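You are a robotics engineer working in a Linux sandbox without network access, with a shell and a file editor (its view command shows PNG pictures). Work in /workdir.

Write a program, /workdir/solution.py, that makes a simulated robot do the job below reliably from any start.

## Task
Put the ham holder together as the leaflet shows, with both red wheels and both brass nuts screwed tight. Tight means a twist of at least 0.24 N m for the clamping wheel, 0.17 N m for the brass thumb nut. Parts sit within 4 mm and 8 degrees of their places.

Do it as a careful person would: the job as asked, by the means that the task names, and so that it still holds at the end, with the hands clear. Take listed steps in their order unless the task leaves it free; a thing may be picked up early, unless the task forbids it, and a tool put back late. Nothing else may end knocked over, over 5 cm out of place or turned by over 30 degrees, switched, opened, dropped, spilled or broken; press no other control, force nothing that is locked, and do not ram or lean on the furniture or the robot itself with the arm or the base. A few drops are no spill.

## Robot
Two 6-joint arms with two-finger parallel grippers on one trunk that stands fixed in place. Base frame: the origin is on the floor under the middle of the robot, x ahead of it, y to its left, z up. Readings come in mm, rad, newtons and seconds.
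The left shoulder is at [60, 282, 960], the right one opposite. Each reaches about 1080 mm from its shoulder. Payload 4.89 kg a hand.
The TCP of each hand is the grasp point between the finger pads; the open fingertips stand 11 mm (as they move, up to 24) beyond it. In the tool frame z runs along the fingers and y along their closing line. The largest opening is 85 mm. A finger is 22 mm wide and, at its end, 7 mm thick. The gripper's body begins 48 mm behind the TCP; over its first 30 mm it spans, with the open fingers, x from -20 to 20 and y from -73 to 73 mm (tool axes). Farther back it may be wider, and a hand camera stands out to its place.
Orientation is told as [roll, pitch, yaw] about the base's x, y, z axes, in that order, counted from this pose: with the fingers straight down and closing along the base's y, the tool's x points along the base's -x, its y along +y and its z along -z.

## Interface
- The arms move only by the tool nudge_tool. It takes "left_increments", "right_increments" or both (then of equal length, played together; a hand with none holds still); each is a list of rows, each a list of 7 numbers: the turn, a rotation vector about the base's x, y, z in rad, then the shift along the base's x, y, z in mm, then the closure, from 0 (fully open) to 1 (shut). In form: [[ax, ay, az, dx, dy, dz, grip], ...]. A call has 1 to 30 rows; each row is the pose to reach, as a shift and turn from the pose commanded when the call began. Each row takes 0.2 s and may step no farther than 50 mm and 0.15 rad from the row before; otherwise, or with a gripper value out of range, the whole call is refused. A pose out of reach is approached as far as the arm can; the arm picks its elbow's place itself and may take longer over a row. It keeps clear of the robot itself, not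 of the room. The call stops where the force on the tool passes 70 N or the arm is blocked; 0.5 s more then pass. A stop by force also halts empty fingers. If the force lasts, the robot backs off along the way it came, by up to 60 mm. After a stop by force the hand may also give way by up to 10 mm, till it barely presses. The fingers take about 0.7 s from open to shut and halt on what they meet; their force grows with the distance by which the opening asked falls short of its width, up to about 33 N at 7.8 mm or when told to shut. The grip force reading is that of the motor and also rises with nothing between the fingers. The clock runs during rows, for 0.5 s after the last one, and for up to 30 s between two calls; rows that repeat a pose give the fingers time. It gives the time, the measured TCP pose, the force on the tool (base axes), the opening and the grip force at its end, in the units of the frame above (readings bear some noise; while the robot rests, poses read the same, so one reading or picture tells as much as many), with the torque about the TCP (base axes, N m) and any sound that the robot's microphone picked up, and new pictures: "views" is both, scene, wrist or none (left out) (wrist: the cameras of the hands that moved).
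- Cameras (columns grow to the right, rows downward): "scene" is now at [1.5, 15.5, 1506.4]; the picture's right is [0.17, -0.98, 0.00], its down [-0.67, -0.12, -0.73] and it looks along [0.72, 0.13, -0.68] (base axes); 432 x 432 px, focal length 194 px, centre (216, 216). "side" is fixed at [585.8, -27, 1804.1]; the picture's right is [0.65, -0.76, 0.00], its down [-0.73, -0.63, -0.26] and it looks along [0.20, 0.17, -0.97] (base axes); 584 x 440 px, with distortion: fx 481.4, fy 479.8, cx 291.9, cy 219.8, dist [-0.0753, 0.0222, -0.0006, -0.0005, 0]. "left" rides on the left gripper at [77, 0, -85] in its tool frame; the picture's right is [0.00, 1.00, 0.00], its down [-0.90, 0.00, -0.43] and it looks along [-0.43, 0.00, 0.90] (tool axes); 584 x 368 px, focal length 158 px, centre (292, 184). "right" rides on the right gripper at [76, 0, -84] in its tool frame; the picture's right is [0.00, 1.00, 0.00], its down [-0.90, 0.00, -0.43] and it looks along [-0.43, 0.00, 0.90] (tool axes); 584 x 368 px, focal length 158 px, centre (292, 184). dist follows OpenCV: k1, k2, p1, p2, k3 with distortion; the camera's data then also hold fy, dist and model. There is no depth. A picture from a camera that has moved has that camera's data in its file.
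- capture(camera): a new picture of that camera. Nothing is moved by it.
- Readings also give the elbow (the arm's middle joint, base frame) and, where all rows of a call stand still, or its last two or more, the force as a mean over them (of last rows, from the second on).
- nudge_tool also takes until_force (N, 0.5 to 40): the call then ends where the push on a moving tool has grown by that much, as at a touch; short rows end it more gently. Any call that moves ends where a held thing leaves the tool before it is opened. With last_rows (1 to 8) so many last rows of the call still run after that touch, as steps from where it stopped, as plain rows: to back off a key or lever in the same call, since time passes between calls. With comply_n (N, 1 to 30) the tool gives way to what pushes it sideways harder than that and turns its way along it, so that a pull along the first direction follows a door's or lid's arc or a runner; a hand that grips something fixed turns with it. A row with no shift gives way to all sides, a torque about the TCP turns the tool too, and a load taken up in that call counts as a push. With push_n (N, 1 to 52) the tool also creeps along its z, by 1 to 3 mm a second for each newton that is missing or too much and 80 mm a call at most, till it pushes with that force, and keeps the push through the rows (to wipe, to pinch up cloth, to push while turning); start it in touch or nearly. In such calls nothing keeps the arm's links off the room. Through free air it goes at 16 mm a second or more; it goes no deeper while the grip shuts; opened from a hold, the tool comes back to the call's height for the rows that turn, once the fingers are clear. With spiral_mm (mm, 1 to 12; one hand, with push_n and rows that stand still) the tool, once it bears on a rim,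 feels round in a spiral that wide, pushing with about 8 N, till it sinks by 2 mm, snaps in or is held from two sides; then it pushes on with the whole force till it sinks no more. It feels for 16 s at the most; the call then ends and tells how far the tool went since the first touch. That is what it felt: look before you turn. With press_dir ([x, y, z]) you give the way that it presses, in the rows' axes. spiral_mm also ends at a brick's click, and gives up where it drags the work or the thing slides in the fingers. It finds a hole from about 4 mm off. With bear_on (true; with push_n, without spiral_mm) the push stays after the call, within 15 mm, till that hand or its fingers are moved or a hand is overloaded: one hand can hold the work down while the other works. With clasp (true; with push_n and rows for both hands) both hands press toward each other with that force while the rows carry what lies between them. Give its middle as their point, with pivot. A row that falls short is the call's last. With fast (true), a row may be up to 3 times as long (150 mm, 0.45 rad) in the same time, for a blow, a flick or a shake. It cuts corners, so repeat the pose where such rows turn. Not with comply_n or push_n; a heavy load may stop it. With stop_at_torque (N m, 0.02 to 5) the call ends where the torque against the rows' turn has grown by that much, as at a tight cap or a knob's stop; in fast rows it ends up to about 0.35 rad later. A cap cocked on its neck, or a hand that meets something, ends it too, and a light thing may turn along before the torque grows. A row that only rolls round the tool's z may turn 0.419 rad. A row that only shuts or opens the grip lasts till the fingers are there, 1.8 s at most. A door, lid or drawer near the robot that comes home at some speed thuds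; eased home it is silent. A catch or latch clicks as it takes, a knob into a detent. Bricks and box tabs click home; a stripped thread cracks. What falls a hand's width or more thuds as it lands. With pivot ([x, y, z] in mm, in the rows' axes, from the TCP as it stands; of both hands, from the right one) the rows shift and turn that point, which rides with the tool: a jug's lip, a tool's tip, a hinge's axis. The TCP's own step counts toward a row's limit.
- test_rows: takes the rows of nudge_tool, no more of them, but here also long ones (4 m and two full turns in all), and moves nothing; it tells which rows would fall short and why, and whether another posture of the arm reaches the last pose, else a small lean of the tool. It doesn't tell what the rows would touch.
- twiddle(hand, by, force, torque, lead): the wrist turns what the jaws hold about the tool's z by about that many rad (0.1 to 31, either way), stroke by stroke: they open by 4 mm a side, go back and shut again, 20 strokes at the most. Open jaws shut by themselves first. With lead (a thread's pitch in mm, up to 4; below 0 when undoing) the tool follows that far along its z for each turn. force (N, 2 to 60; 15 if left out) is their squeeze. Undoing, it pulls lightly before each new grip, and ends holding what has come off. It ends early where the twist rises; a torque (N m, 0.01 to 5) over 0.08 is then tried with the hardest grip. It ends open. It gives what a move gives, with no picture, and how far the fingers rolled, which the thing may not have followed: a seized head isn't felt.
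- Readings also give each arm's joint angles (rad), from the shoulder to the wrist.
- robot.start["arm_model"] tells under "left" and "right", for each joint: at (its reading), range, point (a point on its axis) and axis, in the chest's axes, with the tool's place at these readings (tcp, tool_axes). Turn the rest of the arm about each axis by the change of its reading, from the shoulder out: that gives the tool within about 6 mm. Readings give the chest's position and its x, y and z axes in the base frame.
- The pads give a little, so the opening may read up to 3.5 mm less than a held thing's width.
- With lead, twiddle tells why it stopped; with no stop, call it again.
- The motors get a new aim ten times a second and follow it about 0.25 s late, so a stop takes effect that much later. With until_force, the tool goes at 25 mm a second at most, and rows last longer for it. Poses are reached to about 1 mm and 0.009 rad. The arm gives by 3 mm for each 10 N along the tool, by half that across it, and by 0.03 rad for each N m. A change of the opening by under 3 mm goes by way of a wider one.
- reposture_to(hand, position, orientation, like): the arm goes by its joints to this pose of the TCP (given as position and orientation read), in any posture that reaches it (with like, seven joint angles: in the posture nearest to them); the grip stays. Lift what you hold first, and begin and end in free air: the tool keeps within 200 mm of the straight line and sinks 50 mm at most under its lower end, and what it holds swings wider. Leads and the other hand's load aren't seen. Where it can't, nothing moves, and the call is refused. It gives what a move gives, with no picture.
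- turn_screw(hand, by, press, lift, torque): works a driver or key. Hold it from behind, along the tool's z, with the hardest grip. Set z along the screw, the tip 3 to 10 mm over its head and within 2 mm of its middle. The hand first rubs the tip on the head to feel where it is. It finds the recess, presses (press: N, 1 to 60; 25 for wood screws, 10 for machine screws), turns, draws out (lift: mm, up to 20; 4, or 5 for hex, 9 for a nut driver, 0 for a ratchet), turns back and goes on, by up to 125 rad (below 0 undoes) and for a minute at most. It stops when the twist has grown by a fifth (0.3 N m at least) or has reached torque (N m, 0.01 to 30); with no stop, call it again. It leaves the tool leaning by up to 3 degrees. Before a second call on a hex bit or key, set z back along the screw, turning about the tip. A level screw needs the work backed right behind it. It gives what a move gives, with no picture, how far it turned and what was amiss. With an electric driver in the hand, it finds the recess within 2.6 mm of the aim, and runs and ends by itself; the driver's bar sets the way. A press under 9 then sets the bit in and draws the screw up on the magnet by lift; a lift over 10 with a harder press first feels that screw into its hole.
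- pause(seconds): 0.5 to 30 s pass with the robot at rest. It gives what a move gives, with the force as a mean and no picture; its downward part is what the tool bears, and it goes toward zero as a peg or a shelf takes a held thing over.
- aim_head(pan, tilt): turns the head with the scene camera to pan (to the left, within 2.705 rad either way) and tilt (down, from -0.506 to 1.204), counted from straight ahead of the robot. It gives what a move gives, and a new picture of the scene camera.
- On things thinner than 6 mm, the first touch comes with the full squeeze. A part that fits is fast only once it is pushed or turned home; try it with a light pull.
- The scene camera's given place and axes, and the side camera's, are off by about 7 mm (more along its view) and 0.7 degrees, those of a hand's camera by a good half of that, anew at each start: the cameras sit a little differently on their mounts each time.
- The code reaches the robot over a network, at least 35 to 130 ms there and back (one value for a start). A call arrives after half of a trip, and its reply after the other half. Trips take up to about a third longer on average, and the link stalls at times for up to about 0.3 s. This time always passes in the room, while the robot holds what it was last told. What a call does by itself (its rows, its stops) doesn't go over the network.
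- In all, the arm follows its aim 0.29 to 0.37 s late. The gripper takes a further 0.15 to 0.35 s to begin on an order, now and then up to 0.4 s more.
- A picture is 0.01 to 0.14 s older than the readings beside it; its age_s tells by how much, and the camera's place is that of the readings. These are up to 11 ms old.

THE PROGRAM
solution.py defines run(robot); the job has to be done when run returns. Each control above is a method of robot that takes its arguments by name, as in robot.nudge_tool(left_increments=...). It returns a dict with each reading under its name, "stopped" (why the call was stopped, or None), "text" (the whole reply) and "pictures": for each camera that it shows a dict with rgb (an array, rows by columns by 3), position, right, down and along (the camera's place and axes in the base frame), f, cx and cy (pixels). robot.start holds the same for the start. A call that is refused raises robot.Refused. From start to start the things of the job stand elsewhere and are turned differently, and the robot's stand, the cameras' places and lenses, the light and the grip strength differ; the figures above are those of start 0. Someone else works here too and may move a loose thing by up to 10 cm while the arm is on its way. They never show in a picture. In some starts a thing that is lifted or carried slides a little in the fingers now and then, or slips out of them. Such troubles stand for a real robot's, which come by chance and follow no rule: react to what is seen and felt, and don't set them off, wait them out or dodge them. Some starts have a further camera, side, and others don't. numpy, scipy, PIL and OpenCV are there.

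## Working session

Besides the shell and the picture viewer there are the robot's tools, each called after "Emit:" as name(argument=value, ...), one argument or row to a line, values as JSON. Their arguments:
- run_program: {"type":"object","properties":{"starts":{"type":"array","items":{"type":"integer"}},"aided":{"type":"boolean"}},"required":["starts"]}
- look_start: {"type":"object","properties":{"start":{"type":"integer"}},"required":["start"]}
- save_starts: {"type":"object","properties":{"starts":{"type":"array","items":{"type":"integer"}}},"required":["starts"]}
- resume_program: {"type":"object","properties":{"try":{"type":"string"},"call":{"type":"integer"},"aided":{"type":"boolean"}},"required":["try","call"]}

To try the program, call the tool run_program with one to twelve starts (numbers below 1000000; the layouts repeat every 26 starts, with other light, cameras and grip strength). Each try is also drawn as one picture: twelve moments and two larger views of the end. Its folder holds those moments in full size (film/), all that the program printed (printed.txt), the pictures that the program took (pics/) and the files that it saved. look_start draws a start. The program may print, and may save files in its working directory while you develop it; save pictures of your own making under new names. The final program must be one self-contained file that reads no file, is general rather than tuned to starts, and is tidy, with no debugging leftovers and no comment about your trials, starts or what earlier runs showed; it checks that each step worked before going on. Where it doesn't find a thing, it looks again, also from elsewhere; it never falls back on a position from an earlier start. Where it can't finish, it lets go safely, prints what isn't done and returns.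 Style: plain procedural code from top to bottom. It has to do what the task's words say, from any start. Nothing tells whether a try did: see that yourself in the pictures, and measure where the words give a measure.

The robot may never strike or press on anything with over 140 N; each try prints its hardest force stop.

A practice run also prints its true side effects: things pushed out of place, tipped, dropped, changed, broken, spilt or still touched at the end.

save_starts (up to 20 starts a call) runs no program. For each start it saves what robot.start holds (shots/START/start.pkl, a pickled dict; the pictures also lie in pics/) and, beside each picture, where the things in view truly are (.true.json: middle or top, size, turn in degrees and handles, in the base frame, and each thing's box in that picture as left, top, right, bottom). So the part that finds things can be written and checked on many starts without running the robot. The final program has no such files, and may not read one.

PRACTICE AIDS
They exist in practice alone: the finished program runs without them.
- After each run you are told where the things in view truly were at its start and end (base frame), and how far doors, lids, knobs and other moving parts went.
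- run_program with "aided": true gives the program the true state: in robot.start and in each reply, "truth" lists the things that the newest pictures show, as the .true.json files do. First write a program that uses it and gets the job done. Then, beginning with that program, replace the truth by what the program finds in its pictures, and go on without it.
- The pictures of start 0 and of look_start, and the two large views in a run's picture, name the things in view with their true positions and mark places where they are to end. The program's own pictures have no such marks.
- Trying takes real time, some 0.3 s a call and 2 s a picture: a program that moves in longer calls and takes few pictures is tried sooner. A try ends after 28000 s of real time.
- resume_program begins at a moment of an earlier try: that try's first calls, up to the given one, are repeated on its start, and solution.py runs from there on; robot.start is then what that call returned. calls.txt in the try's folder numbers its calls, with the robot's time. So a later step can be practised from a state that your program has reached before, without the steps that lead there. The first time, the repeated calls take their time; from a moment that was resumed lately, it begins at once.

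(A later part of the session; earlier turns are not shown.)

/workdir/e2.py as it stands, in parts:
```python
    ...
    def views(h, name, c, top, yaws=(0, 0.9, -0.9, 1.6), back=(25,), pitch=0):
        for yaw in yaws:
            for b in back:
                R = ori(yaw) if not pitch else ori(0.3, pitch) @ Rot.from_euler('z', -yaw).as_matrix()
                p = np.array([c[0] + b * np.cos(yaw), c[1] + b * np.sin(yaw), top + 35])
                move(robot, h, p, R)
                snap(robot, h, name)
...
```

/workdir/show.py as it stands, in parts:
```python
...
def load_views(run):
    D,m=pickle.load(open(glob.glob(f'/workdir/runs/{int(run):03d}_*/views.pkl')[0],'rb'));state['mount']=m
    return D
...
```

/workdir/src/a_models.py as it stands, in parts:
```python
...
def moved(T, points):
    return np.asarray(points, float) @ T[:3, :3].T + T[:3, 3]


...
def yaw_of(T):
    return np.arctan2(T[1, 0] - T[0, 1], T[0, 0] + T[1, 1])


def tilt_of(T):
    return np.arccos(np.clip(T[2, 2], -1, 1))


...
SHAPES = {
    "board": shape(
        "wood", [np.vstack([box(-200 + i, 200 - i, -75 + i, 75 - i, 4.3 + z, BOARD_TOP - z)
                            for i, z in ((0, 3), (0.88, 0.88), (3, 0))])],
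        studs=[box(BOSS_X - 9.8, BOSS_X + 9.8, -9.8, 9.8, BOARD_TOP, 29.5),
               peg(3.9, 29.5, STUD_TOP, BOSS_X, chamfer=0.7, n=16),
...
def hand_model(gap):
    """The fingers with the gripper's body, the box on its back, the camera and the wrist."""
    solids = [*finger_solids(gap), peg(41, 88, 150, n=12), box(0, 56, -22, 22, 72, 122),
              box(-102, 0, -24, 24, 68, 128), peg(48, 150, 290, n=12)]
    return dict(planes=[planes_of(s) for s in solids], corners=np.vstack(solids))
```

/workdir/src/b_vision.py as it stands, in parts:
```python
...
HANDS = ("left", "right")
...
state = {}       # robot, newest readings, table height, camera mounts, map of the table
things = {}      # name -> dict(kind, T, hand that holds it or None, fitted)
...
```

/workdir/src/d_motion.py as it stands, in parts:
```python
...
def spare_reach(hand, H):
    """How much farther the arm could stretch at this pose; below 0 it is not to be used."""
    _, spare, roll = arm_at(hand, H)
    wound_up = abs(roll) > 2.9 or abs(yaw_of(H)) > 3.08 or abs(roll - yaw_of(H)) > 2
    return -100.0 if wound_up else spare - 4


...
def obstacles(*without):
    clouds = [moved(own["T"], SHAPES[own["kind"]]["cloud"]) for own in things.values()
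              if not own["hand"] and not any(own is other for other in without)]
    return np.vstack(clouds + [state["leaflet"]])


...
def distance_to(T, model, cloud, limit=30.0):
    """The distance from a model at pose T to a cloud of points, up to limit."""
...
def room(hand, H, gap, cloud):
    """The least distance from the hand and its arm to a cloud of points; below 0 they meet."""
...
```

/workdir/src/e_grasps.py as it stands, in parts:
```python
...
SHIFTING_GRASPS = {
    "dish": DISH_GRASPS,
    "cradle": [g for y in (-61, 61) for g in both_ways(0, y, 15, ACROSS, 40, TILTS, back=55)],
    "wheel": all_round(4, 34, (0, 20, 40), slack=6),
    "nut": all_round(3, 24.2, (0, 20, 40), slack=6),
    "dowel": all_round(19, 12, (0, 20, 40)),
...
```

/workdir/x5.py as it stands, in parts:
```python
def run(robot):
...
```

```bash
cd /workdir && cat dev.py; ls runs/030_start3 runs/030_start3/film; ls shots | head -40
```

```text
"""offline helpers"""
import glob,pickle,time,json,sys
import numpy as np
np.set_printoptions(suppress=True,precision=2,linewidth=170)
exec(''.join(open(f).read() for f in sorted(glob.glob('/workdir/src/[a-y]_*.py'))))
KIND={'ham holder board':'board','fat dish':'dish','ham cradle':'cradle','wooden post':'post','dowel':'dowel','cross arm':'arm','hoof saddle':'saddle','clamp bar':'bar','clamping wheel':'wheel','brass thumb nut':'nut','dowel holder':'holder'}
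def true_things(tr):
    out={}
    for t in tr:
        if t['name'] not in KIND: continue
        k=KIND[t['name']];n=k
        if k in('wheel','nut'): n=k+('2' if k+'1' in out else '1')
        T=flat(*t['centre'][:2],t['foot_top_z'][0],np.radians(t['yaw']))
        if k=='arm':T=T@flat(10.5,0,0)
        out[n]=thing(k,T)
    return out
def init_from_start(st):
    state['mount']={};state['correction']={h:np.eye(4) for h in HANDS};state['table']=740.
    for h in HANDS:
        T=pose(st[h+'_position']);T[:3,:3]=Rotation.from_euler('xyz',st[h+'_orientation']).as_matrix()
        state['mount'][h]=inv(T)@camera_pose(st['pictures'][h])
def overlay(view,k=3,ts=None,fingers=False):
    im=cv2.resize(view['rgb'].clip(0,255).astype(np.uint8),None,fx=k,fy=k,interpolation=cv2.INTER_CUBIC)
    al=[t for t in things.values() if t['T'] is not None]
    for t in (ts or al):
        e,o=visible_edges(view,t,al)
        if len(e):
            for p,oo in zip(project(view,moved(t['T'],e[:,:3]))[0],o):
                cv2.circle(im,tuple(np.round((p+.5)*k-.5).astype(int)),1,(0,255,0) if oo else (0,255,255),-1)
    if fingers:
        for s in finger_solids(fingers):
            e=hull_edges(s,1.5);p,ok=project(view,moved(view['pose'],e[:,:3]))
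            for q in p[ok]: cv2.circle(im,tuple(np.round((q+.5)*k-.5).astype(int)),1,(255,0,255),-1)
    return np.ascontiguousarray(im[...,::-1])

def start_truth(s):
    seen={}
    for f in glob.glob(f'/workdir/shots/{s}/pics/*.true.json'):
        for t in json.load(open(f))['things']: seen[(t['name'],tuple(t['centre']))]=t
    return list(seen.values())
def trace(*w): print(*w)
runs/030_start3:
calls.log
calls.txt
cp_0.pkl
cp_1.pkl
film
film.png
pics
printed.txt
solution.py
trace.txt
views.pkl

runs/030_start3/film:
00_0s.png
01_20s.png
02_59s.png
03_84s.png
04_105s.png
05_128s.png
06_168s.png
07_199s.png
08_240s.png
09_286s.png
10_353s.png
11_400s.png
0
1
10
11
12
13
14
15
16
17
18
19
2
20
21
22
23
24
25
3
4
5
6
7
8
9
```

```bash
cd /workdir && python3 - <<'E'
s=open('show.py').read()
s=s.replace("""glob.glob(f'/workdir/runs/{int(run):03d}_*/views.pkl')[0]""","""glob.glob('/workdir/runs/%03d_%s/views.pkl'%(int(run.split('s')[0]),'start'+run.split('s')[1] if 's' in run else '*'))[0]""")
open('show.py','w').write(s)
E
python3 show.py 30s4 79 82 119 122 full
```

```text
[4, 7, 10, 14, 17, 20, 23, 26, 29, 32, 35, 37, 40, 46, 49, 51, 56, 59, 65, 72, 74, 79, 82, 89, 92, 96, 99, 102, 107, 110, 113, 115, 119, 122, 127, 130, 134, 137, 141, 145, 147, 152, 156, 159, 161, 166, 169, 176, 179, 182, 187, 190, 193, 195, 199, 204, 207, 209, 213, 216, 219, 222, 225, 228, 232, 236]
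```

View /workdir/v/a.png

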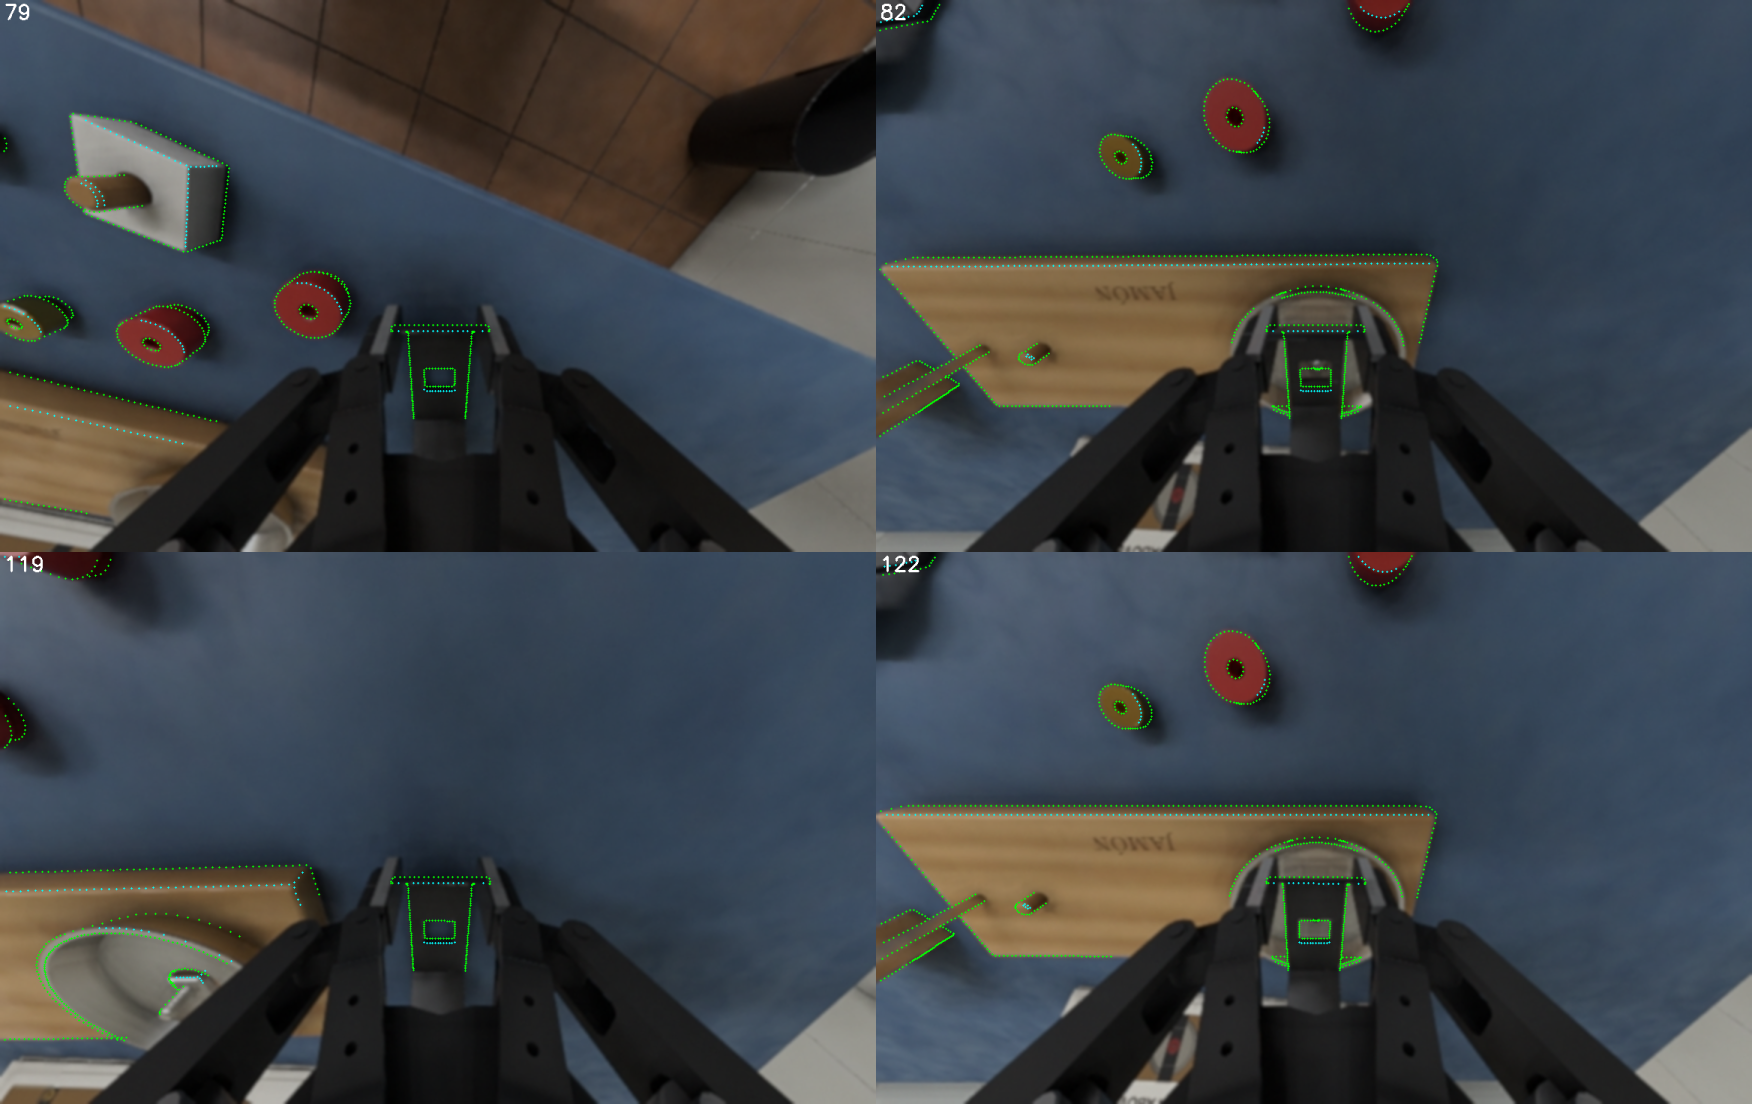

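```bash
cd /workdir && grep -c "left the tool" runs/0*/calls.log | grep -v ":0"; grep -B2 "left the tool" runs/030*/calls.log | cut -c1-260; grep "SOUND" runs/030*/trace.txt | cut -c1-200 | head -20; grep -h TROUBLE runs/030_start{1,2,6,7,9}/trace.txt
```

```text
runs/026_start0/calls.log:1
runs/030_start3/calls.log:1
runs/030_start4/calls.log:1
runs/030_start3/calls.log-81 152.5 nudge l n=1 [-0.   -0.   -0.    0.78 -0.44 -0.36  0.32] {} -> [866.3 478.3 777.8] [ 0.    0.   -0.23] F[-0.4 -0.3  0.5] T[-0.01  0.    0.  ] gap 58.5 0.1 
runs/030_start3/calls.log-82 154.1 nudge l n=2 [0. 0. 0. 0. 0. 0. 1.] {} -> [866.3 478.5 778.1] [ 0.   -0.06 -0.23] F[0.7 0.7 0.2] T[-0.01 -0.01 -0.02] gap 40.1 25.5 
runs/030_start3/calls.log:84 157.0 nudge l n=10 [   0.      0.      0.01   55.77 -164.74   55.      1.  ] {} -> [909.4 355.  852.4] [ 0.23 -0.11 -0.17] F[-0.8 -0.2 -0.4] T[0.01 0.   0.02] gap 0.1 20.4 stopped in row 10 (left hand): the held thing left the tool
--
runs/030_start4/calls.log-38 85.0 nudge l n=5 [  0.01   0.     0.     9.16 -14.57 -31.27   0.86] {'until_force': 5} -> [903.2 623.9 768.1] [-27.9    0.    30.83] F[-0.1 -0.3 -0.3] T[-0.01  0.   -0.03] gap 11.7 0.1 
runs/030_start4/calls.log-39 86.6 nudge l n=2 [0. 0. 0. 0. 0. 0. 1.] {} -> [903.1 624.  768.4] [-28.02  -0.11  30.77] F[ 0.3 -0.8  0.7] T[-0.03 -0.04 -0.03] gap 3.6 29.7 
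runs/030_start4/calls.log:41 89.2 nudge l n=11 [  -0.      0.     -0.04  -23.18 -207.24   54.99    1.  ] {} -> [892.5 533.5 833.7] [-27.79   0.    30.19] F[ 0.3 -1.1  0.8] T[0.03 0.01 0.03] gap 0.0 27.5 stopped in row 8 (left hand): the held thing left the too
[255 t=466 r=539] TROUBLE dowel: it sticks on its pin
[271 t=491 r=559] TROUBLE dowel: it is not where it was
[283 t=510 r=571] TROUBLE dowel: the fingers did not get it
[299 t=535 r=586] TROUBLE dowel: the fingers did not get it
[313 t=557 r=600] TROUBLE dowel: the fingers did not get it
[326 t=578 r=613] TROUBLE dowel: the fingers did not get it
[340 t=601 r=629] TROUBLE dowel: the fingers did not get it
[353 t=622 r=644] TROUBLE dowel: the fingers did not get it
[41 t=86 r=131] TROUBLE dish: the fingers did not get it
[55 t=109 r=150] TROUBLE dish: the fingers did not get it
[69 t=132 r=165] TROUBLE dish: the fingers did not get it
[82 t=154 r=182] TROUBLE dish: the fingers did not get it
[94 t=174 r=196] TROUBLE dish: the fingers met something
[108 t=196 r=211] TROUBLE dish: the fingers did not get it
[120 t=217 r=226] TROUBLE dish: the fingers did not get it
[134 t=239 r=241] TROUBLE dish: the fingers did not get it
[39 t=83 r=126] TROUBLE dish: the fingers did not get it
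[53 t=105 r=143] TROUBLE dish: the fingers did not get it
[66 t=126 r=159] TROUBLE dish: the fingers did not get it
[79 t=148 r=175] TROUBLE dish: the fingers did not get it
[206 t=367 r=408] TROUBLE post: neither hand can get at it
[218 t=392 r=425] TROUBLE post: neither hand can get at it
[230 t=416 r=441] TROUBLE post: neither hand can get at it
[242 t=441 r=455] TROUBLE post: neither hand can get at it
[254 t=465 r=469] TROUBLE post: neither hand can get at it
[266 t=490 r=484] TROUBLE post: neither hand can get at it
[278 t=514 r=498] TROUBLE post: neither hand can get at it
[290 t=538 r=512] TROUBLE post: neither hand can get at it
```

```bash
cd /workdir && grep -A62 "\] dowel$" runs/030_start2/trace.txt | cut -c1-200 | head -64; for s in 1 5 6; do echo == $s; grep -A22 "\] dowel$" runs/030_start$s/trace.txt | cut -c1-170 | sed '/CHECKPOINT/q'; done
```

```text
[199 t=377 r=444] dowel
[201 t=383 r=450]   seen 0.81 [-0.03  0.4   0.  ] 0.68
[205 t=389 r=453]   gap 11.5 33.8 [ 0.1  0.3 -0.8]
[206 t=389 r=454]   in fingers 0.75 [-0.73  1.04 -0.  ] -0.0
[209 t=394 r=458]   hold 0.55 [0.34 0.06] free 0.67 1.75 [ 0.4  -0.06 -0.82] -1.8 11.5
[209 t=394 r=459]   assembly 0.77 [-0.03 -0.19 -0.  ] 0.05
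[212 t=397 r=462]   hover [ 0.31 -0.08 18.2 ] [-0.11  0.12 -0.13]
[213 t=399 r=463]   blocked [ 0.81  0.02 15.  ]
     >> nudge_tool {'push_n': 8, 'spiral_mm': 4, 'press_dir': [0, 0, -1]} | stopped in row 2 (left hand): it sank and bears again, or is held from two sides; the commanded pose is now the measured one
[215 t=403 r=471]   hold 0.21 [0.65 0.15] free 0.56 8.78 [ 6.08  0.06 -5.41] -1.76 11.5
[215 t=403 r=471]   entered [ 7.61  0.87 -5.6 ] 9.29
[218 t=407 r=475]   hold 0.43 [-2.01  0.03] free 0.67 1.56 [-0.73 -0.09 -0.03] 3.18 11.5
[218 t=407 r=476]   assembly 0.78 [ 0.26 -0.09  0.  ] 0.04
[220 t=410 r=478]   hover [-0.53 -0.09 18.09] [ 0.01 -0.27  0.04]
[222 t=412 r=481]   hold 0.51 [-0.32  0.14] free 0.58 0.27 [-0.49 -0.02 -0.02] 0.05 11.5
[222 t=412 r=481]   entered [ 0.95  0.26 12.39] 0.35
[223 t=414 r=482]   push 12.39 [ 1.2   0.2  -1.    0.02  0.04  0.03]
[226 t=418 r=486]   push 12.67 [-0.9   0.   -1.1   0.   -0.01  0.  ]
[229 t=424 r=492]   push 10.49 [ 1.5   0.    2.   -0.03 -0.04  0.02]
[232 t=426 r=495]   hold 0.51 [0.08 0.1 ] free 0.67 18.25 [ 4.99 -0.21  1.09] -15.51 11.5
[233 t=428 r=496]   push 17.07 [-0.4   1.2  -1.   -0.03  0.    0.03]
[236 t=434 r=502]   push 13.67 [-1.4  -0.3   3.1  -0.04  0.07  0.04]
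[239 t=438 r=506]   push 15.85 [1.5  1.   0.2  0.01 0.04 0.02]
[242 t=443 r=512]   hold 0.44 [ 0.04 -0.1 ] free 0.68 12.19 [-2.29  0.08 -8.  ] 5.33 11.5
[243 t=444 r=514]   push 3.8 [-1.3  -0.4   4.1  -0.02  0.05 -0.01]
[244 t=446 r=516]   bears True [12.18 -0.65  3.72]
[246 t=449 r=519]   push 6.83 [ 0.4  -0.2  -0.8   0.    0.   -0.01]
[247 t=451 r=521]   bears True [12.36  0.55  3.93]
[249 t=456 r=526]   push 3.77 [ 1.2   0.    1.9  -0.05 -0.04  0.03]
[250 t=458 r=529]   bears True [11.37  0.53  3.63]
[252 t=459 r=531]   hold 0.63 [-0.32  0.13] free 0.64 0.61 [-0.02  0.1  -0.54] 0.07 11.5
[253 t=460 r=531]   push 6.63 [-0.7   1.1  -1.1   0.    0.01  0.04]
[254 t=462 r=534]   bears True [12.47 -0.64  4.  ]
[255 t=466 r=539] TROUBLE dowel: it sticks on its pin
[255 t=466 r=539] dowel
[258 t=472 r=545]   hold 0.35 [-0.33  0.01] free 0.73 12.47 [ 2.81 -0.19  5.62] 14.84 11.5
[260 t=476 r=548]   down [ 0.71 -0.3  -3.39]
[263 t=479 r=550]   seen 0.78 [-6.34 -0.55 -0.  ] 0.6
[269 t=488 r=556]   search dowel 0.97 [874.37 227.14 739.51] [747.12 299.41 743.51]
[271 t=491 r=559]   seen 0.23 [3.19 2.73 0.  ] 0.0
[271 t=491 r=559] TROUBLE dowel: it is not where it was
[271 t=491 r=559] dowel
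[278 t=502 r=565]   search dowel 1.02 [747.12 299.41 743.51] [739.96 303.28 743.51]
[280 t=506 r=569]   seen 0.63 [-3.36  1.75 -0.  ] 0.0
[283 t=510 r=571]   gap 0.0 26.4 [-0.4  0.3  0.4]
[283 t=510 r=571] TROUBLE dowel: the fingers did not get it
[283 t=510 r=571] dowel
[291 t=523 r=578]   search dowel 0.98 [736.59 305.03 743.51] [739.25 303.9  743.51]
[293 t=527 r=582]   seen 0.65 [-2.57  1.58 -0.  ] 0.0
[299 t=535 r=586]   gap 0.0 27.3 [ 0.7 -0.1 -0.1]
[299 t=535 r=586] TROUBLE dowel: the fingers did not get it
[299 t=535 r=586] dowel
[307 t=547 r=593]   search dowel 0.98 [736.67 305.48 743.51] [739.17 303.92 743.51]
[309 t=551 r=597]   seen 0.61 [-2.83  1.22 -0.  ] 0.0
[313 t=557 r=600]   gap 0.0 27.3 [-0.3  0.  -0.8]
[313 t=557 r=600] TROUBLE dowel: the fingers did not get it
[313 t=557 r=600] dowel
[321 t=569 r=607]   search dowel 0.98 [736.34 305.13 743.51] [739.37 303.92 743.51]
[323 t=573 r=611]   seen 0.63 [-2.6   1.17 -0.  ] 0.0
[326 t=578 r=613]   gap 0.1 27.0 [-0.3 -0.2 -0.3]
[326 t=578 r=613] TROUBLE dowel: the fingers did not get it
[326 t=578 r=613] dowel
[334 t=591 r=621]   search dowel 0.97 [736.77 305.09 743.51] [739.17 304.02 743.51]
[336 t=595 r=626]   seen 0.6 [-2.97  0.68 -0.  ] 0.0
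== 1
[192 t=390 r=424] dowel
[194 t=396 r=430]   seen 0.8 [-0.2   0.22  0.  ] 0.74
[196 t=401 r=433]   gap 11.6 26.2 [-0.4 -0.3 -0.2]
[197 t=401 r=434]   in fingers 0.74 [-0.61  0.65 -0.  ] 0.0
[200 t=405 r=438]   hold 0.67 [0.38 0.09] free 0.77 2.29 [ 0.68 -0.03 -1.32] -1.85 11.6
[200 t=405 r=438]   assembly 0.79 [0.21 0.09 0.  ] 0.04
[202 t=408 r=440]   hover [-0.13  0.39 18.35] [-0.15 -0.16 -0.35]
[204 t=410 r=443]   hold 0.72 [-0.03 -0.05] free 0.66 1.39 [ 1.05 -0.05 -0.1 ] 3.1 11.6
[204 t=410 r=443]   entered [ 0.33  0.35 11.15] 0.06
[205 t=411 r=444]   push 11.15 [ 0.5  -0.5  -0.5   0.   -0.07 -0.01]
[207 t=414 r=446]   push 5.15 [ 0.1  -0.2   0.7  -0.01  0.02 -0.01]
[208 t=417 r=449]   bears True [ 0.83 -0.05 -1.25]
[211 t=420 r=451]   assembly 0.76 [-0.02 -0.08  0.  ] 0.04
[211 t=420 r=451]   placed 0.57 [-0.99 -1.36 -0.  ] -0.0
[211 t=420 r=451] CHECKPOINT 5 211
== 5
[349 t=558 r=640] dowel
[351 t=564 r=646]   seen 0.83 [-0.22  0.21  0.  ] 0.74
[354 t=568 r=649]   gap 11.7 33.5 [-0.1 -0.1 -0.5]
[355 t=568 r=650]   in fingers 0.75 [-0.24 -1.01 -0.  ] 0.0
[358 t=573 r=654]   hold 0.61 [0.25 0.01] free 0.79 1.92 [ 0.08  0.03 -0.87] -2.33 11.7
[358 t=573 r=654]   assembly 0.85 [-0.09 -0.2  -0.  ] 0.03
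[360 t=576 r=655]   hover [ 0.07 -0.43 18.7 ] [ 0.28  0.06 -0.03]
[362 t=578 r=658]   hold 0.61 [-0.45  0.09] free 0.58 1.16 [0.2  0.11 0.01] 2.38 11.7
[362 t=578 r=658]   entered [-0.48 -0.25 11.4 ] 0.46
[363 t=579 r=659]   push 11.4 [ 0.7  -1.5  -0.3  -0.02  0.06  0.03]
[365 t=581 r=661]   push 4.1 [ 0.3  -1.3  -0.3  -0.02  0.09 -0.01]
[366 t=583 r=663]   bears True [-0.38 -0.49 -0.  ]
[369 t=586 r=666]   assembly 0.85 [-0.13 -0.07 -0.  ] 0.04
[369 t=586 r=666]   placed 0.57 [-0.85 -1.34 -0.  ] 0.0
[369 t=586 r=666] CHECKPOINT 5 369
== 6
[242 t=408 r=473] dowel
[244 t=415 r=479]   seen 0.87 [-0.83 -0.1   0.  ] 0.69
[248 t=420 r=481]   gap 11.5 25.7 [0.1 0.  0.7]
[249 t=420 r=482]   in fingers 0.73 [-0.21 -0.21  0.  ] -0.0
[252 t=425 r=486]   hold 0.52 [ 0.23 -0.06] free 0.86 2.44 [-0.42  0.03 -0.75] -3.78 11.5
[252 t=425 r=486]   assembly 0.89 [ 0.29  0.12 -0.  ] 0.02
[257 t=430 r=490]   hover [ 0.64 -0.05 18.28] [ 0.02  0.05 -0.05]
[259 t=432 r=492]   hold 0.68 [ 0.07 -0.02] free 0.68 0.33 [-0.13 -0.02  0.02] -0.68 11.5
[259 t=432 r=492]   entered [ 0.51 -0.08 11.88] 0.08
[260 t=433 r=494]   push 11.88 [-1.9  -0.3   0.2  -0.04  0.   -0.03]
[262 t=435 r=497]   push 4.18 [-0.7  -1.3  -0.3  -0.05 -0.05 -0.09]
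[263 t=437 r=499]   bears True [ 0.34  0.13 -0.52]
[266 t=440 r=502]   assembly 0.88 [-0.43 -0.19 -0.  ] -0.01
[266 t=440 r=502]   placed 0.62 [-1.52 -0.73 -0.  ] -0.0
[266 t=440 r=502] CHECKPOINT 5 266
```

```bash
cd /workdir && python3 show.py 30s2 201 206 209 215 218 222 >/dev/null; sed -n '/^207 /,/^224 /p' runs/030_start2/calls.log | cut -c1-250
```

```text
207 392.6 nudge l n=11 [  0.     0.     0.16 128.52  72.94 140.     1.  ] {} -> [873.7 376.2 926.4] [ 0.11  0.   -0.8 ] F[ 0.2 -0.3 -0.6] T[-0.01  0.    0.  ] gap 11.5 33.9 
208 393.8 pause l n=1 [0 0 0 0 0 0 0] {'seconds': 0.5} -> [873.7 376.1 926.4] [ 0.11  0.   -0.8 ] F[-0.7 -0.5 -0.6] T[-0.02 -0.02  0.01] gap 11.5 33.6 
210 395.2 nudge l n=1 [-0.    0.    0.   -0.41  0.18 -7.6   1.  ] {} -> [872.7 376.9 918.7] [ 0.11  0.   -0.8 ] F[0.2 0.1 0.3] T[ 0.01 -0.03 -0.02] gap 11.5 33.5 
211 396.2 nudge l n=1 [-0.    0.    0.    0.59 -0.62  0.1   1.  ] {} -> [872.6 376.1 918.8] [ 0.11  0.   -0.8 ] F[0.2 0.2 0. ] T[-0.01  0.   -0.03] gap 11.5 33.5 
212 397.2 nudge l n=1 [-0.    0.    0.    0.69  0.18 -0.    1.  ] {} -> [873.6 376.2 918.5] [ 0.11  0.   -0.8 ] F[ 0.6  0.9 -0.5] T[-0.01 -0.04 -0.02] gap 11.5 34.2 
213 399.2 nudge l n=7 [-0.   0.   0.   0.   0.  -6.2  1. ] {'until_force': 3} -> [874.1 376.3 915.3] [ 0.11  0.   -0.8 ] F[-0.5 -0.8  0.2] T[-0.02  0.04  0.02] gap 11.5 33.8 stopped in row 7 (left hand): the force on the tool changed by as much
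214 403.1 nudge l n=2 [0. 0. 0. 0. 0. 0. 1.] {'push_n': 8, 'spiral_mm': 4, 'press_dir': [0, 0, -1]} -> [873.5 376.5 900.1] [ 0.92  0.   -0.8 ] F[-0.1  0.3  0.8] T[ 0.02  0.01 -0.01] gap 11.5 33.6 stopped in row 2 (left hand): it sank and bears again,
216 406.3 nudge l n=8 [-0.   0.   0.   0.   0.  29.6  1. ] {} -> [874.3 377.4 930.2] [ 0.8  0.  -0.8] F[1.2 0.7 0.3] T[ 0.02  0.   -0.03] gap 11.5 34.2 
217 407.4 pause l n=1 [0 0 0 0 0 0 0] {'seconds': 0.5} -> [874.3 377.4 930. ] [ 0.8  0.  -0.8] F[ 0.  -0.5  1. ] T[ 0.    0.   -0.02] gap 11.5 34.1 
219 408.8 nudge l n=1 [-0.01  0.03 -0.   -4.44 -1.3  -5.67  1.  ] {} -> [869.  375.8 923.9] [ 0.11  1.38 -0.8 ] F[ 0.7 -0.2 -0.5] T[ 0.   -0.01  0.  ] gap 11.5 33.5 
220 409.8 nudge l n=1 [-0.   -0.    0.    0.63  0.39  0.42  1.  ] {} -> [869.1 376.  923.9] [ 0.23  1.38 -0.8 ] F[0.  0.3 0.4] T[ 0.01 -0.02  0.  ] gap 11.5 34.1 
221 411.9 nudge l n=7 [-0.   -0.   -0.    0.    0.   -6.09  1.  ] {'until_force': 3} -> [870.9 376.2 918.2] [ 0.23  1.38 -0.8 ] F[ 0.4 -0.1 -0.6] T[0.02 0.02 0.01] gap 11.5 34.0 
223 413.9 pause l n=1 [0 0 0 0 0 0 0] {'seconds': 0.5} -> [870.9 376.2 918.3] [ 0.23  1.38 -0.8 ] F[ 1.2 -0.3  0. ] T[0.02 0.04 0.01] gap 11.5 33.6 
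224 415.4 nudge l n=3 [-0.   -0.   -0.    0.14  0.02 -7.89  1.  ] {'until_force': 7.0} -> [870.6 376.3 916.2] [ 0.23  1.2  -0.8 ] F[ 0.  -0.1 -0.3] T[ 0.   -0.02 -0.04] gap 11.5 33.7 stopped in row 3 (left hand): the force on the tool changed by as m
```

View /workdir/v/a.png

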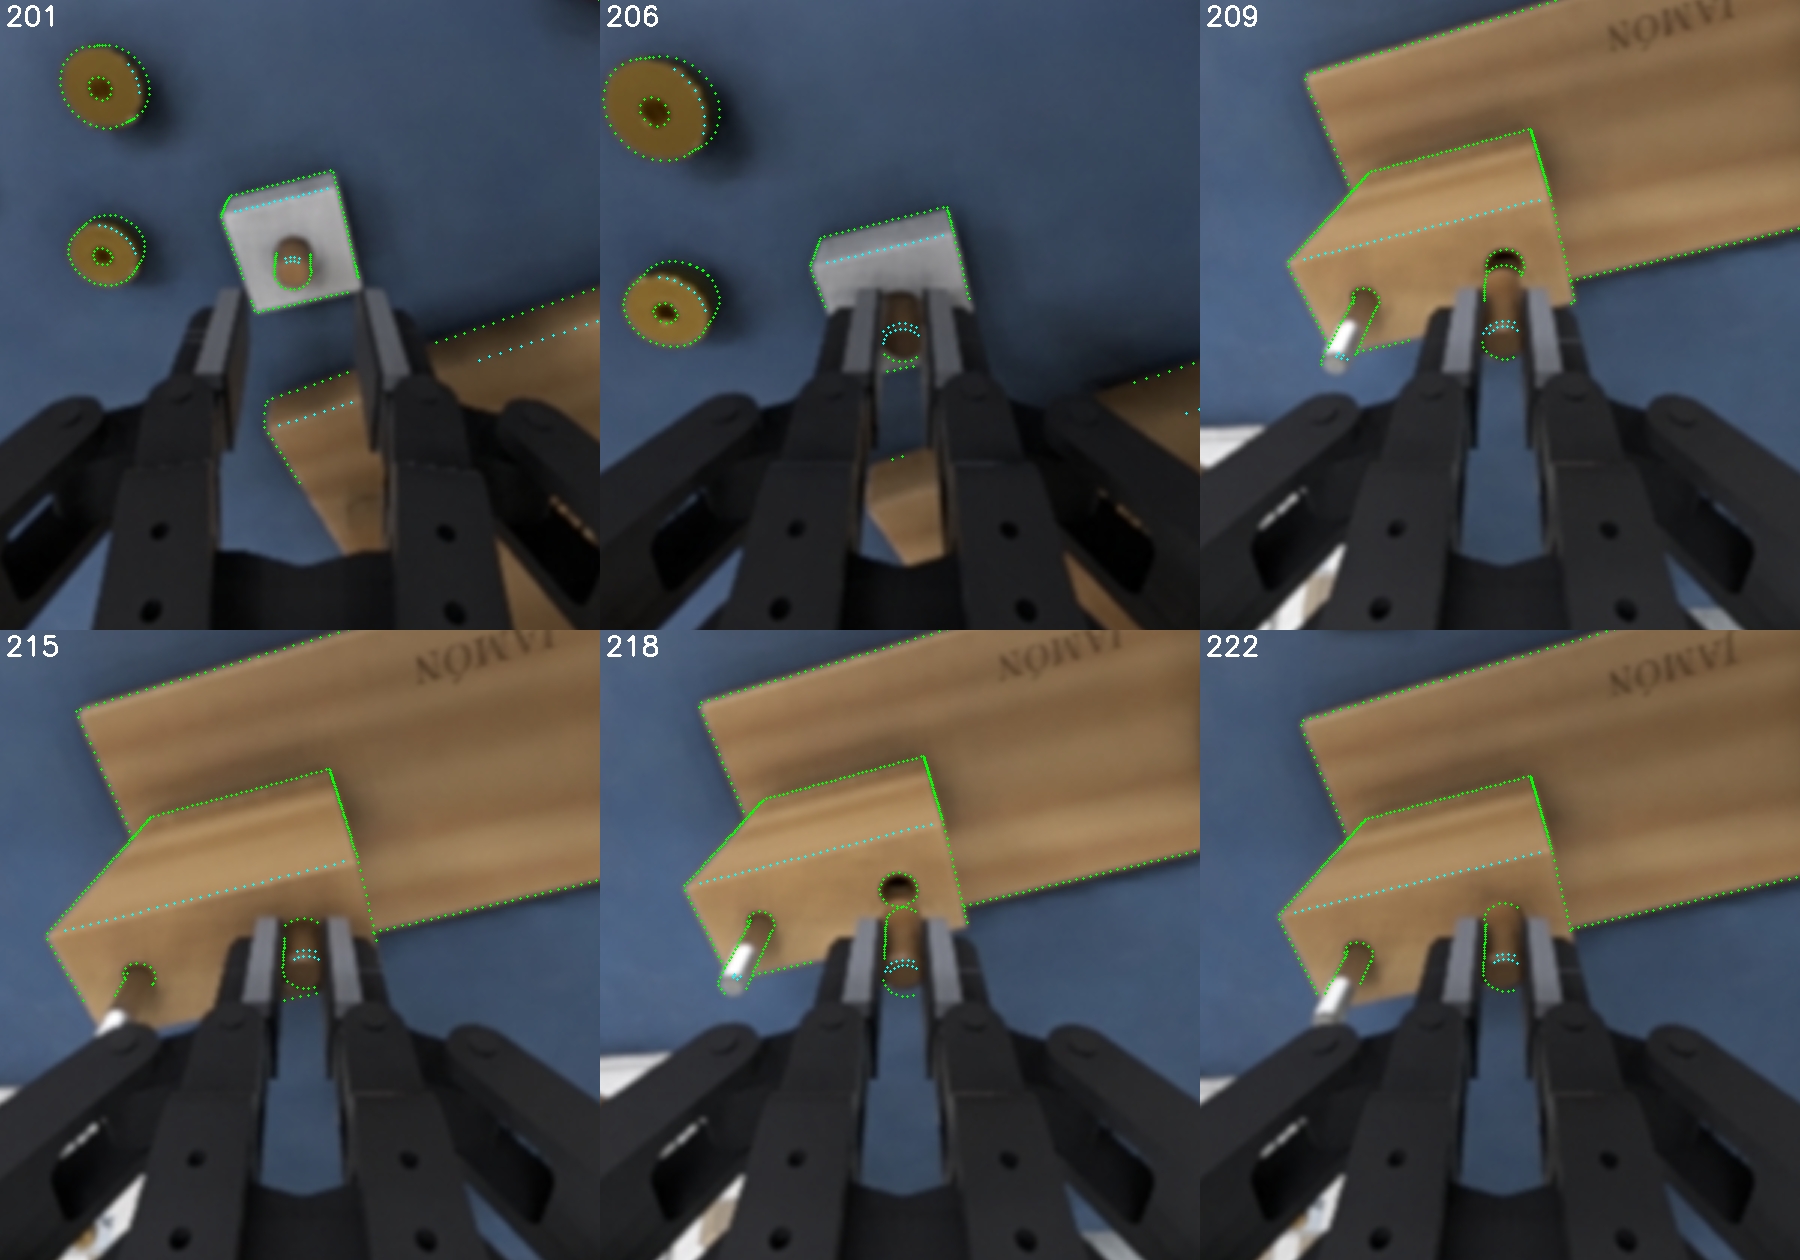

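```bash
cd /workdir && grep -B4 -A1 "left the tool" runs/026_start0/calls.log | cut -c1-260; grep -B8 -A6 "left the tool" runs/026_start0/trace.txt runs/026_start0/printed.txt | cut -c1-200; python3 show.py 30s3 83 89 92 226 full raw
```

```text
645 1024.6 nudge l n=2 [-0.   -0.   -0.03  0.    0.   -0.    1.  ] {} -> [805.  379.1 952.8] [  0.23  -0.23 155.21] F[-0.8  0.2 -0.3] T[0.01 0.   0.29] gap 24.2 32.0 
646 1025.7 pause l n=1 [0 0 0 0 0 0 0] {'seconds': 0.5} -> [805.  379.1 952.8] [  0.23  -0.23 155.1 ] F[-0.4 -0.1 -0.9] T[-0.02 -0.08  0.26] gap 24.2 32.4 
647 1026.8 nudge l n=2 [-0.   -0.   -0.03  0.    0.   -0.    1.  ] {} -> [805.  379.1 952.9] [  0.23  -0.23 153.5 ] F[-0.8  0.6 -2.4] T[0.01 0.03 0.3 ] gap 24.4 32.6 
648 1027.8 pause l n=1 [0 0 0 0 0 0 0] {'seconds': 0.5} -> [805.  379.1 952.9] [  0.17  -0.17 153.27] F[ 0.  -1.1 -3.9] T[0.04 0.04 0.21] gap 24.4 32.9 
649 1029.4 nudge l n=19 [  0.2   -0.13  -2.07 -19.48  31.6   32.     1.  ] {} -> [ 802.8  381.5 1003.8] [ -0.4   -0.52 140.89] F[ 0.  -0.5 -0.4] T[-0.02  0.   -0.03] gap 0.1 24.4 stopped in row 5 (left hand): the held thing left the tool; the comman
runs/026_start0/printed.txt-[636 t=1012 r=1126]   twist 0.19 2.57
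runs/026_start0/printed.txt-[639 t=1017 r=1133]   stroke 41.02 [ 0.32  0.31 -0.55] [-0.3  0.6 -1. ] [ 0.04 -0.01  0.05] 24.2
runs/026_start0/printed.txt-[641 t=1019 r=1140]   twist 0.14 2.67
runs/026_start0/printed.txt-[642 t=1021 r=1147]   twist 0.21 2.63
runs/026_start0/printed.txt-[644 t=1024 r=1152]   twist 0.2 2.61
runs/026_start0/printed.txt-[646 t=1026 r=1157]   twist 0.26 2.58
runs/026_start0/printed.txt-[648 t=1028 r=1162]   twist 0.21 2.55
runs/026_start0/printed.txt-[648 t=1028 r=1162] nut 1: it does not come tight
runs/026_start0/printed.txt:     >> nudge_tool {} | stopped in row 5 (left hand): the held thing left the tool; the commanded pose is now the measured one
runs/026_start0/printed.txt-Traceback (most recent call last):
runs/026_start0/printed.txt-  File "solution.py", line 1480, in do_step
runs/026_start0/printed.txt-    return fit_part(job)
runs/026_start0/printed.txt-  File "solution.py", line 1449, in fit_part
runs/026_start0/printed.txt-    view = screw_down(own, job) if job["pitch"] else let_go(own)
runs/026_start0/printed.txt-           ~~~~~~~~~~^^^^^^^^^^
--
runs/026_start0/printed.txt-    ~~~~~~~~~~^^^^^
runs/026_start0/printed.txt-  File "solution.py", line 1422, in find_again
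runs/026_start0/printed.txt-    views = views_over(own["T"][:3, 3])
runs/026_start0/printed.txt-  File "solution.py", line 1414, in views_over
runs/026_start0/printed.txt-    travel(hand, H)
runs/026_start0/printed.txt-    ~~~~~~^^^^^^^^^
runs/026_start0/printed.txt-  File "solution.py", line 852, in travel
runs/026_start0/printed.txt-    raise Trouble(f"the {hand} hand did not get through: {stopped}")
runs/026_start0/printed.txt:<run_path>.Trouble: the left hand did not get through: stopped in row 5 (left hand): the held thing left the tool; the commanded pose is now the measured one
[4, 7, 10, 14, 17, 20, 23, 26, 29, 32, 35, 37, 40, 43, 46, 53, 55, 59, 62, 65, 70, 73, 76, 78, 83, 89, 92, 96, 99, 102, 106, 109, 112, 115, 118, 122, 125, 129, 132, 135, 139, 142, 145, 148, 151, 155, 158, 162, 165, 168, 172, 175, 178, 181, 184, 188, 191, 195, 198, 201, 205, 208, 211, 214, 217, 221, 224, 226, 230, 233, 235]grep: runs/026_start0/trace.txt: No such file or directory
```

View /workdir/v/a.png

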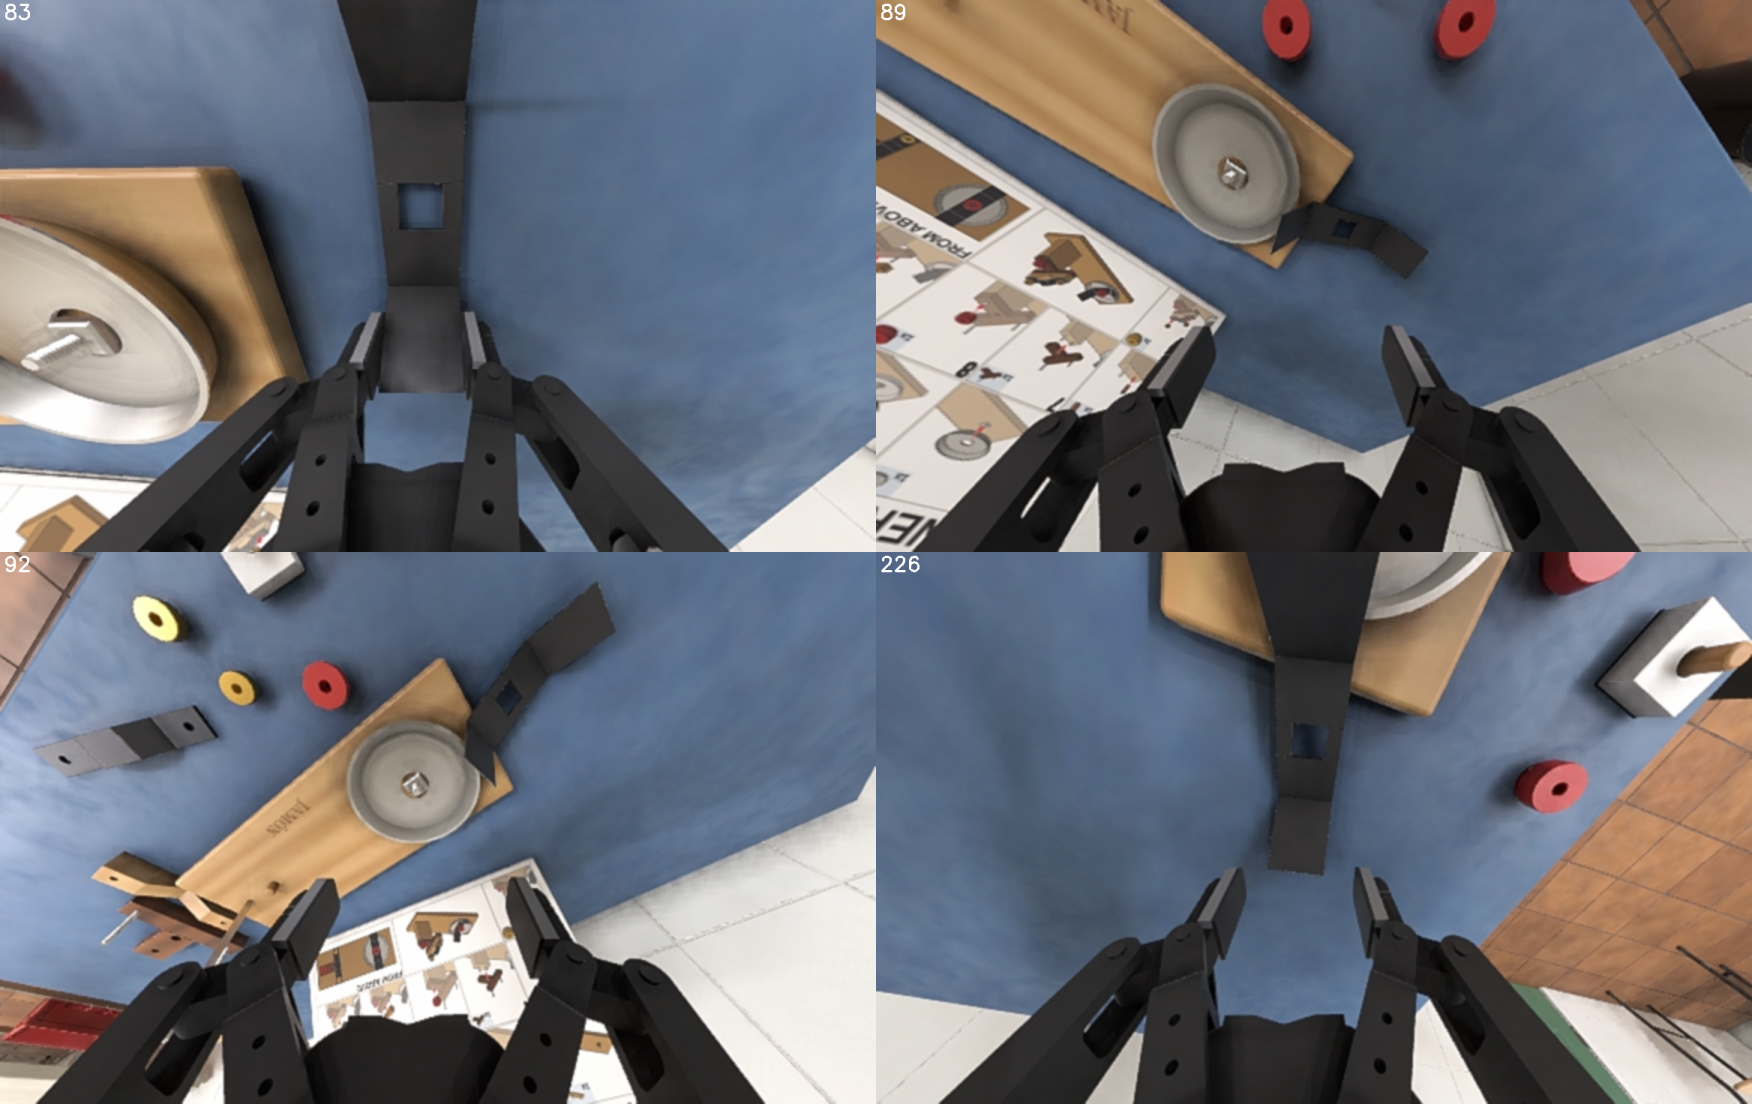

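```bash
cd /workdir && ls runs/030_start9/*.pkl && cat t9.py | head -40 && cat > t11.py <<'E'
exec(open('dev.py').read())
st,th,n=pickle.load(open(sys.argv[1],'rb'));state.update(st);things.update(th)
own=things['post'];print(own['T'][:3,3],np.degrees(yaw_of(own['T'])))
cloud=obstacles(own)
print('leaflet',state['leaflet'].min(0),state['leaflet'].max(0))
model=SHAPES['post'];itself=moved(own['T'],model['cloud'])
for hand in HANDS:
  for g in SHIFTING_GRASPS['post']:
    H=own['T']@g['take']
    sp=min(spare_reach(hand,H),spare_reach(hand,H@g['back']))
    if sp>-25:
        print(hand,np.round(g['hold'][:3,3]),'tilt',round(np.degrees(tilt_of(H))),'tw',round(g['twist'],2),'yaw',round(np.degrees(yaw_of(H))),'spare',round(sp),'room',round(room(hand,H,g['opening'],cloud),1),'leaf',round(room(hand,H,g['opening'],state['leaflet']),1),'self',round(distance_to(H,hand_model(round(g['opening'])),itself),1))
E
python3 t11.py runs/030_start9/cp_3.pkl
```

```text
runs/030_start9/cp_0.pkl
runs/030_start9/cp_1.pkl
runs/030_start9/cp_2.pkl
runs/030_start9/cp_3.pkl
runs/030_start9/views.pkl
import os
os.environ['OMP_NUM_THREADS']='1';os.environ['OPENBLAS_NUM_THREADS']='1'
exec(open('dev.py').read())
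F=pickle.load(open('free.pkl','rb'))
def setup(s):
    things.clear();TT=true_things(start_truth(s));state['table']=740.
    for n,t in TT.items(): things[n[:-1]+' '+n[-1] if n[-1] in '12' else n]=t
    things['board']['fitted']=True
    xs=np.arange(520,1400,4.)
    free=F[s][np.clip(((xs[-1]-MAP[...,0])/4).round().astype(int),0,219),np.clip(((950-MAP[...,1])/4).round().astype(int),0,387)]
    state['over_table']=(MAP[...,0]>610)&(MAP[...,1]>-450)&(MAP[...,1]<850)
    cov=cv2.dilate(np.uint8(np.any([footprint(t) for t in things.values()],0)),np.ones((9,9)))>0
    heap=largest_patch(cv2.morphologyEx(np.uint8(state['over_table']&~free&~cov&(MAP[...,0]>990)),cv2.MORPH_OPEN,np.ones((25,25))))
    height=np.minimum(4*distance_transform_edt(heap)*CELL,300);state['clear']=state['over_table']&~heap
    state['leaflet']=(MAP+(740+height)[...,None]*(0,0,1))[::3,::3][heap[::3,::3]]
def draw():
    im=np.dstack([state['over_table']*160,state['clear']*90,np.any([footprint(t) for t in things.values()],0)*255]).astype(np.uint8)
    return np.ascontiguousarray(im[::-1,::-1])
if __name__=='__main__':
  for s in [int(a) for a in sys.argv[1:]]:
    setup(s);out=[];t0=time.time();im0=draw()
    for job in STEPS:
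        own=things[job['name']]
        if job['name']=='wheel 1':
            path=0;y0=yaw_of(things['board']['T'])
            for k in range(10):
                leg=plan_slide()
                if leg is None: break
                leg=leg*min(1,90/length(leg));sl=slide_of(things['board']);path+=length(leg)
                for i in range(8): sl=trailed(sl,leg/8)
                D=flat(sl[0],sl[1],740,sl[2])@flat(-BOSS_X,0,0)@inv(things['board']['T'])
                for t in assembly(): t['T']=D@t['T']
            out.append(f"slide n={k} {path:.0f}mm {np.degrees(yaw_of(things['board']['T'])-y0):.0f}deg spare {spare_over_board(slide_of(things['board'])):.0f};");im1=draw()
        for k in range(4):
            p=plan_fitting(own,own['T'],job)
            if p: break
            try: h,g,T=plan_shift(own,job)
            except Trouble as t: out.append(f"!!!{job['name']} {t}");break
            H=own['T']@g['take']
            out.append(f"{job['name']}:{h[0]} t{np.degrees(tilt_of(H)):.0f}"+(f" tw{np.degrees(g['twist']):.0f}" if g['twist'] else '')+f"->({T[0,3]:.0f},{T[1,3]:.0f})");own['T']=T
[1062.17  -80.56  739.33] -82.2721674728952
leaflet [988.    12.   751.43] [1231.    453.   1039.43]
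right [44.  0. 32.] tilt 46 tw -0.77 yaw -126 spare -3 room 30.0 leaf 30.0 self 6.3
right [44.  0. 32.] tilt 46 tw -0.66 yaw -120 spare -14 room 30.0 leaf 30.0 self 6.6
right [44.  0. 48.] tilt 46 tw -0.77 yaw -126 spare -2 room 30.0 leaf 30.0 self 7.2
right [44.  0. 48.] tilt 46 tw -0.66 yaw -120 spare -13 room 30.0 leaf 30.0 self 8.5
```

Emit:
look_start(
  start=9,
)

```text
time_s: 0.0
left_position: [502.2, 248.9, 1024.9]
left_orientation: [0.0, 0.0, 0.0]
left_ft_force: [0.2, 0.4, -0.3]
left_torque: [-0.02, 0.02, -0.01]
left_finger_gap: 85.0
left_grip_force: 0.0
left_joint angles: [0.082, -0.045, 0.0, 1.92, 1.876, 1.571, 0.082]
left_elbow: [40.3, 416.7, 1383.5]
right_position: [666.1, -254.0, 1057.6]
right_orientation: [0.0, 0.0, 0.0]
right_ft_force: [-0.1, 0.9, -0.1]
right_torque: [-0.04, -0.01, 0.01]
right_finger_gap: 85.2
right_grip_force: 0.0
right_joint angles: [0.052, 0.305, 0.0, 1.435, 1.74, 1.571, 0.052]
right_elbow: [188.3, -405.5, 1365.2]
chest position: [0.0, -0.2, 960.2]
chest axes: [[1.0, 0.0, 0.0], [0.0, 1.0, 0.0], [0.0, 0.0, 1.0]]
head pan, tilt: [0.239, 0.86]
pictures: runs/031_start9/pics/000_scene.png, runs/031_start9/pics/000_right.png, runs/031_start9/pics/000_left.png, runs/031_start9/pics/000_side.png
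```

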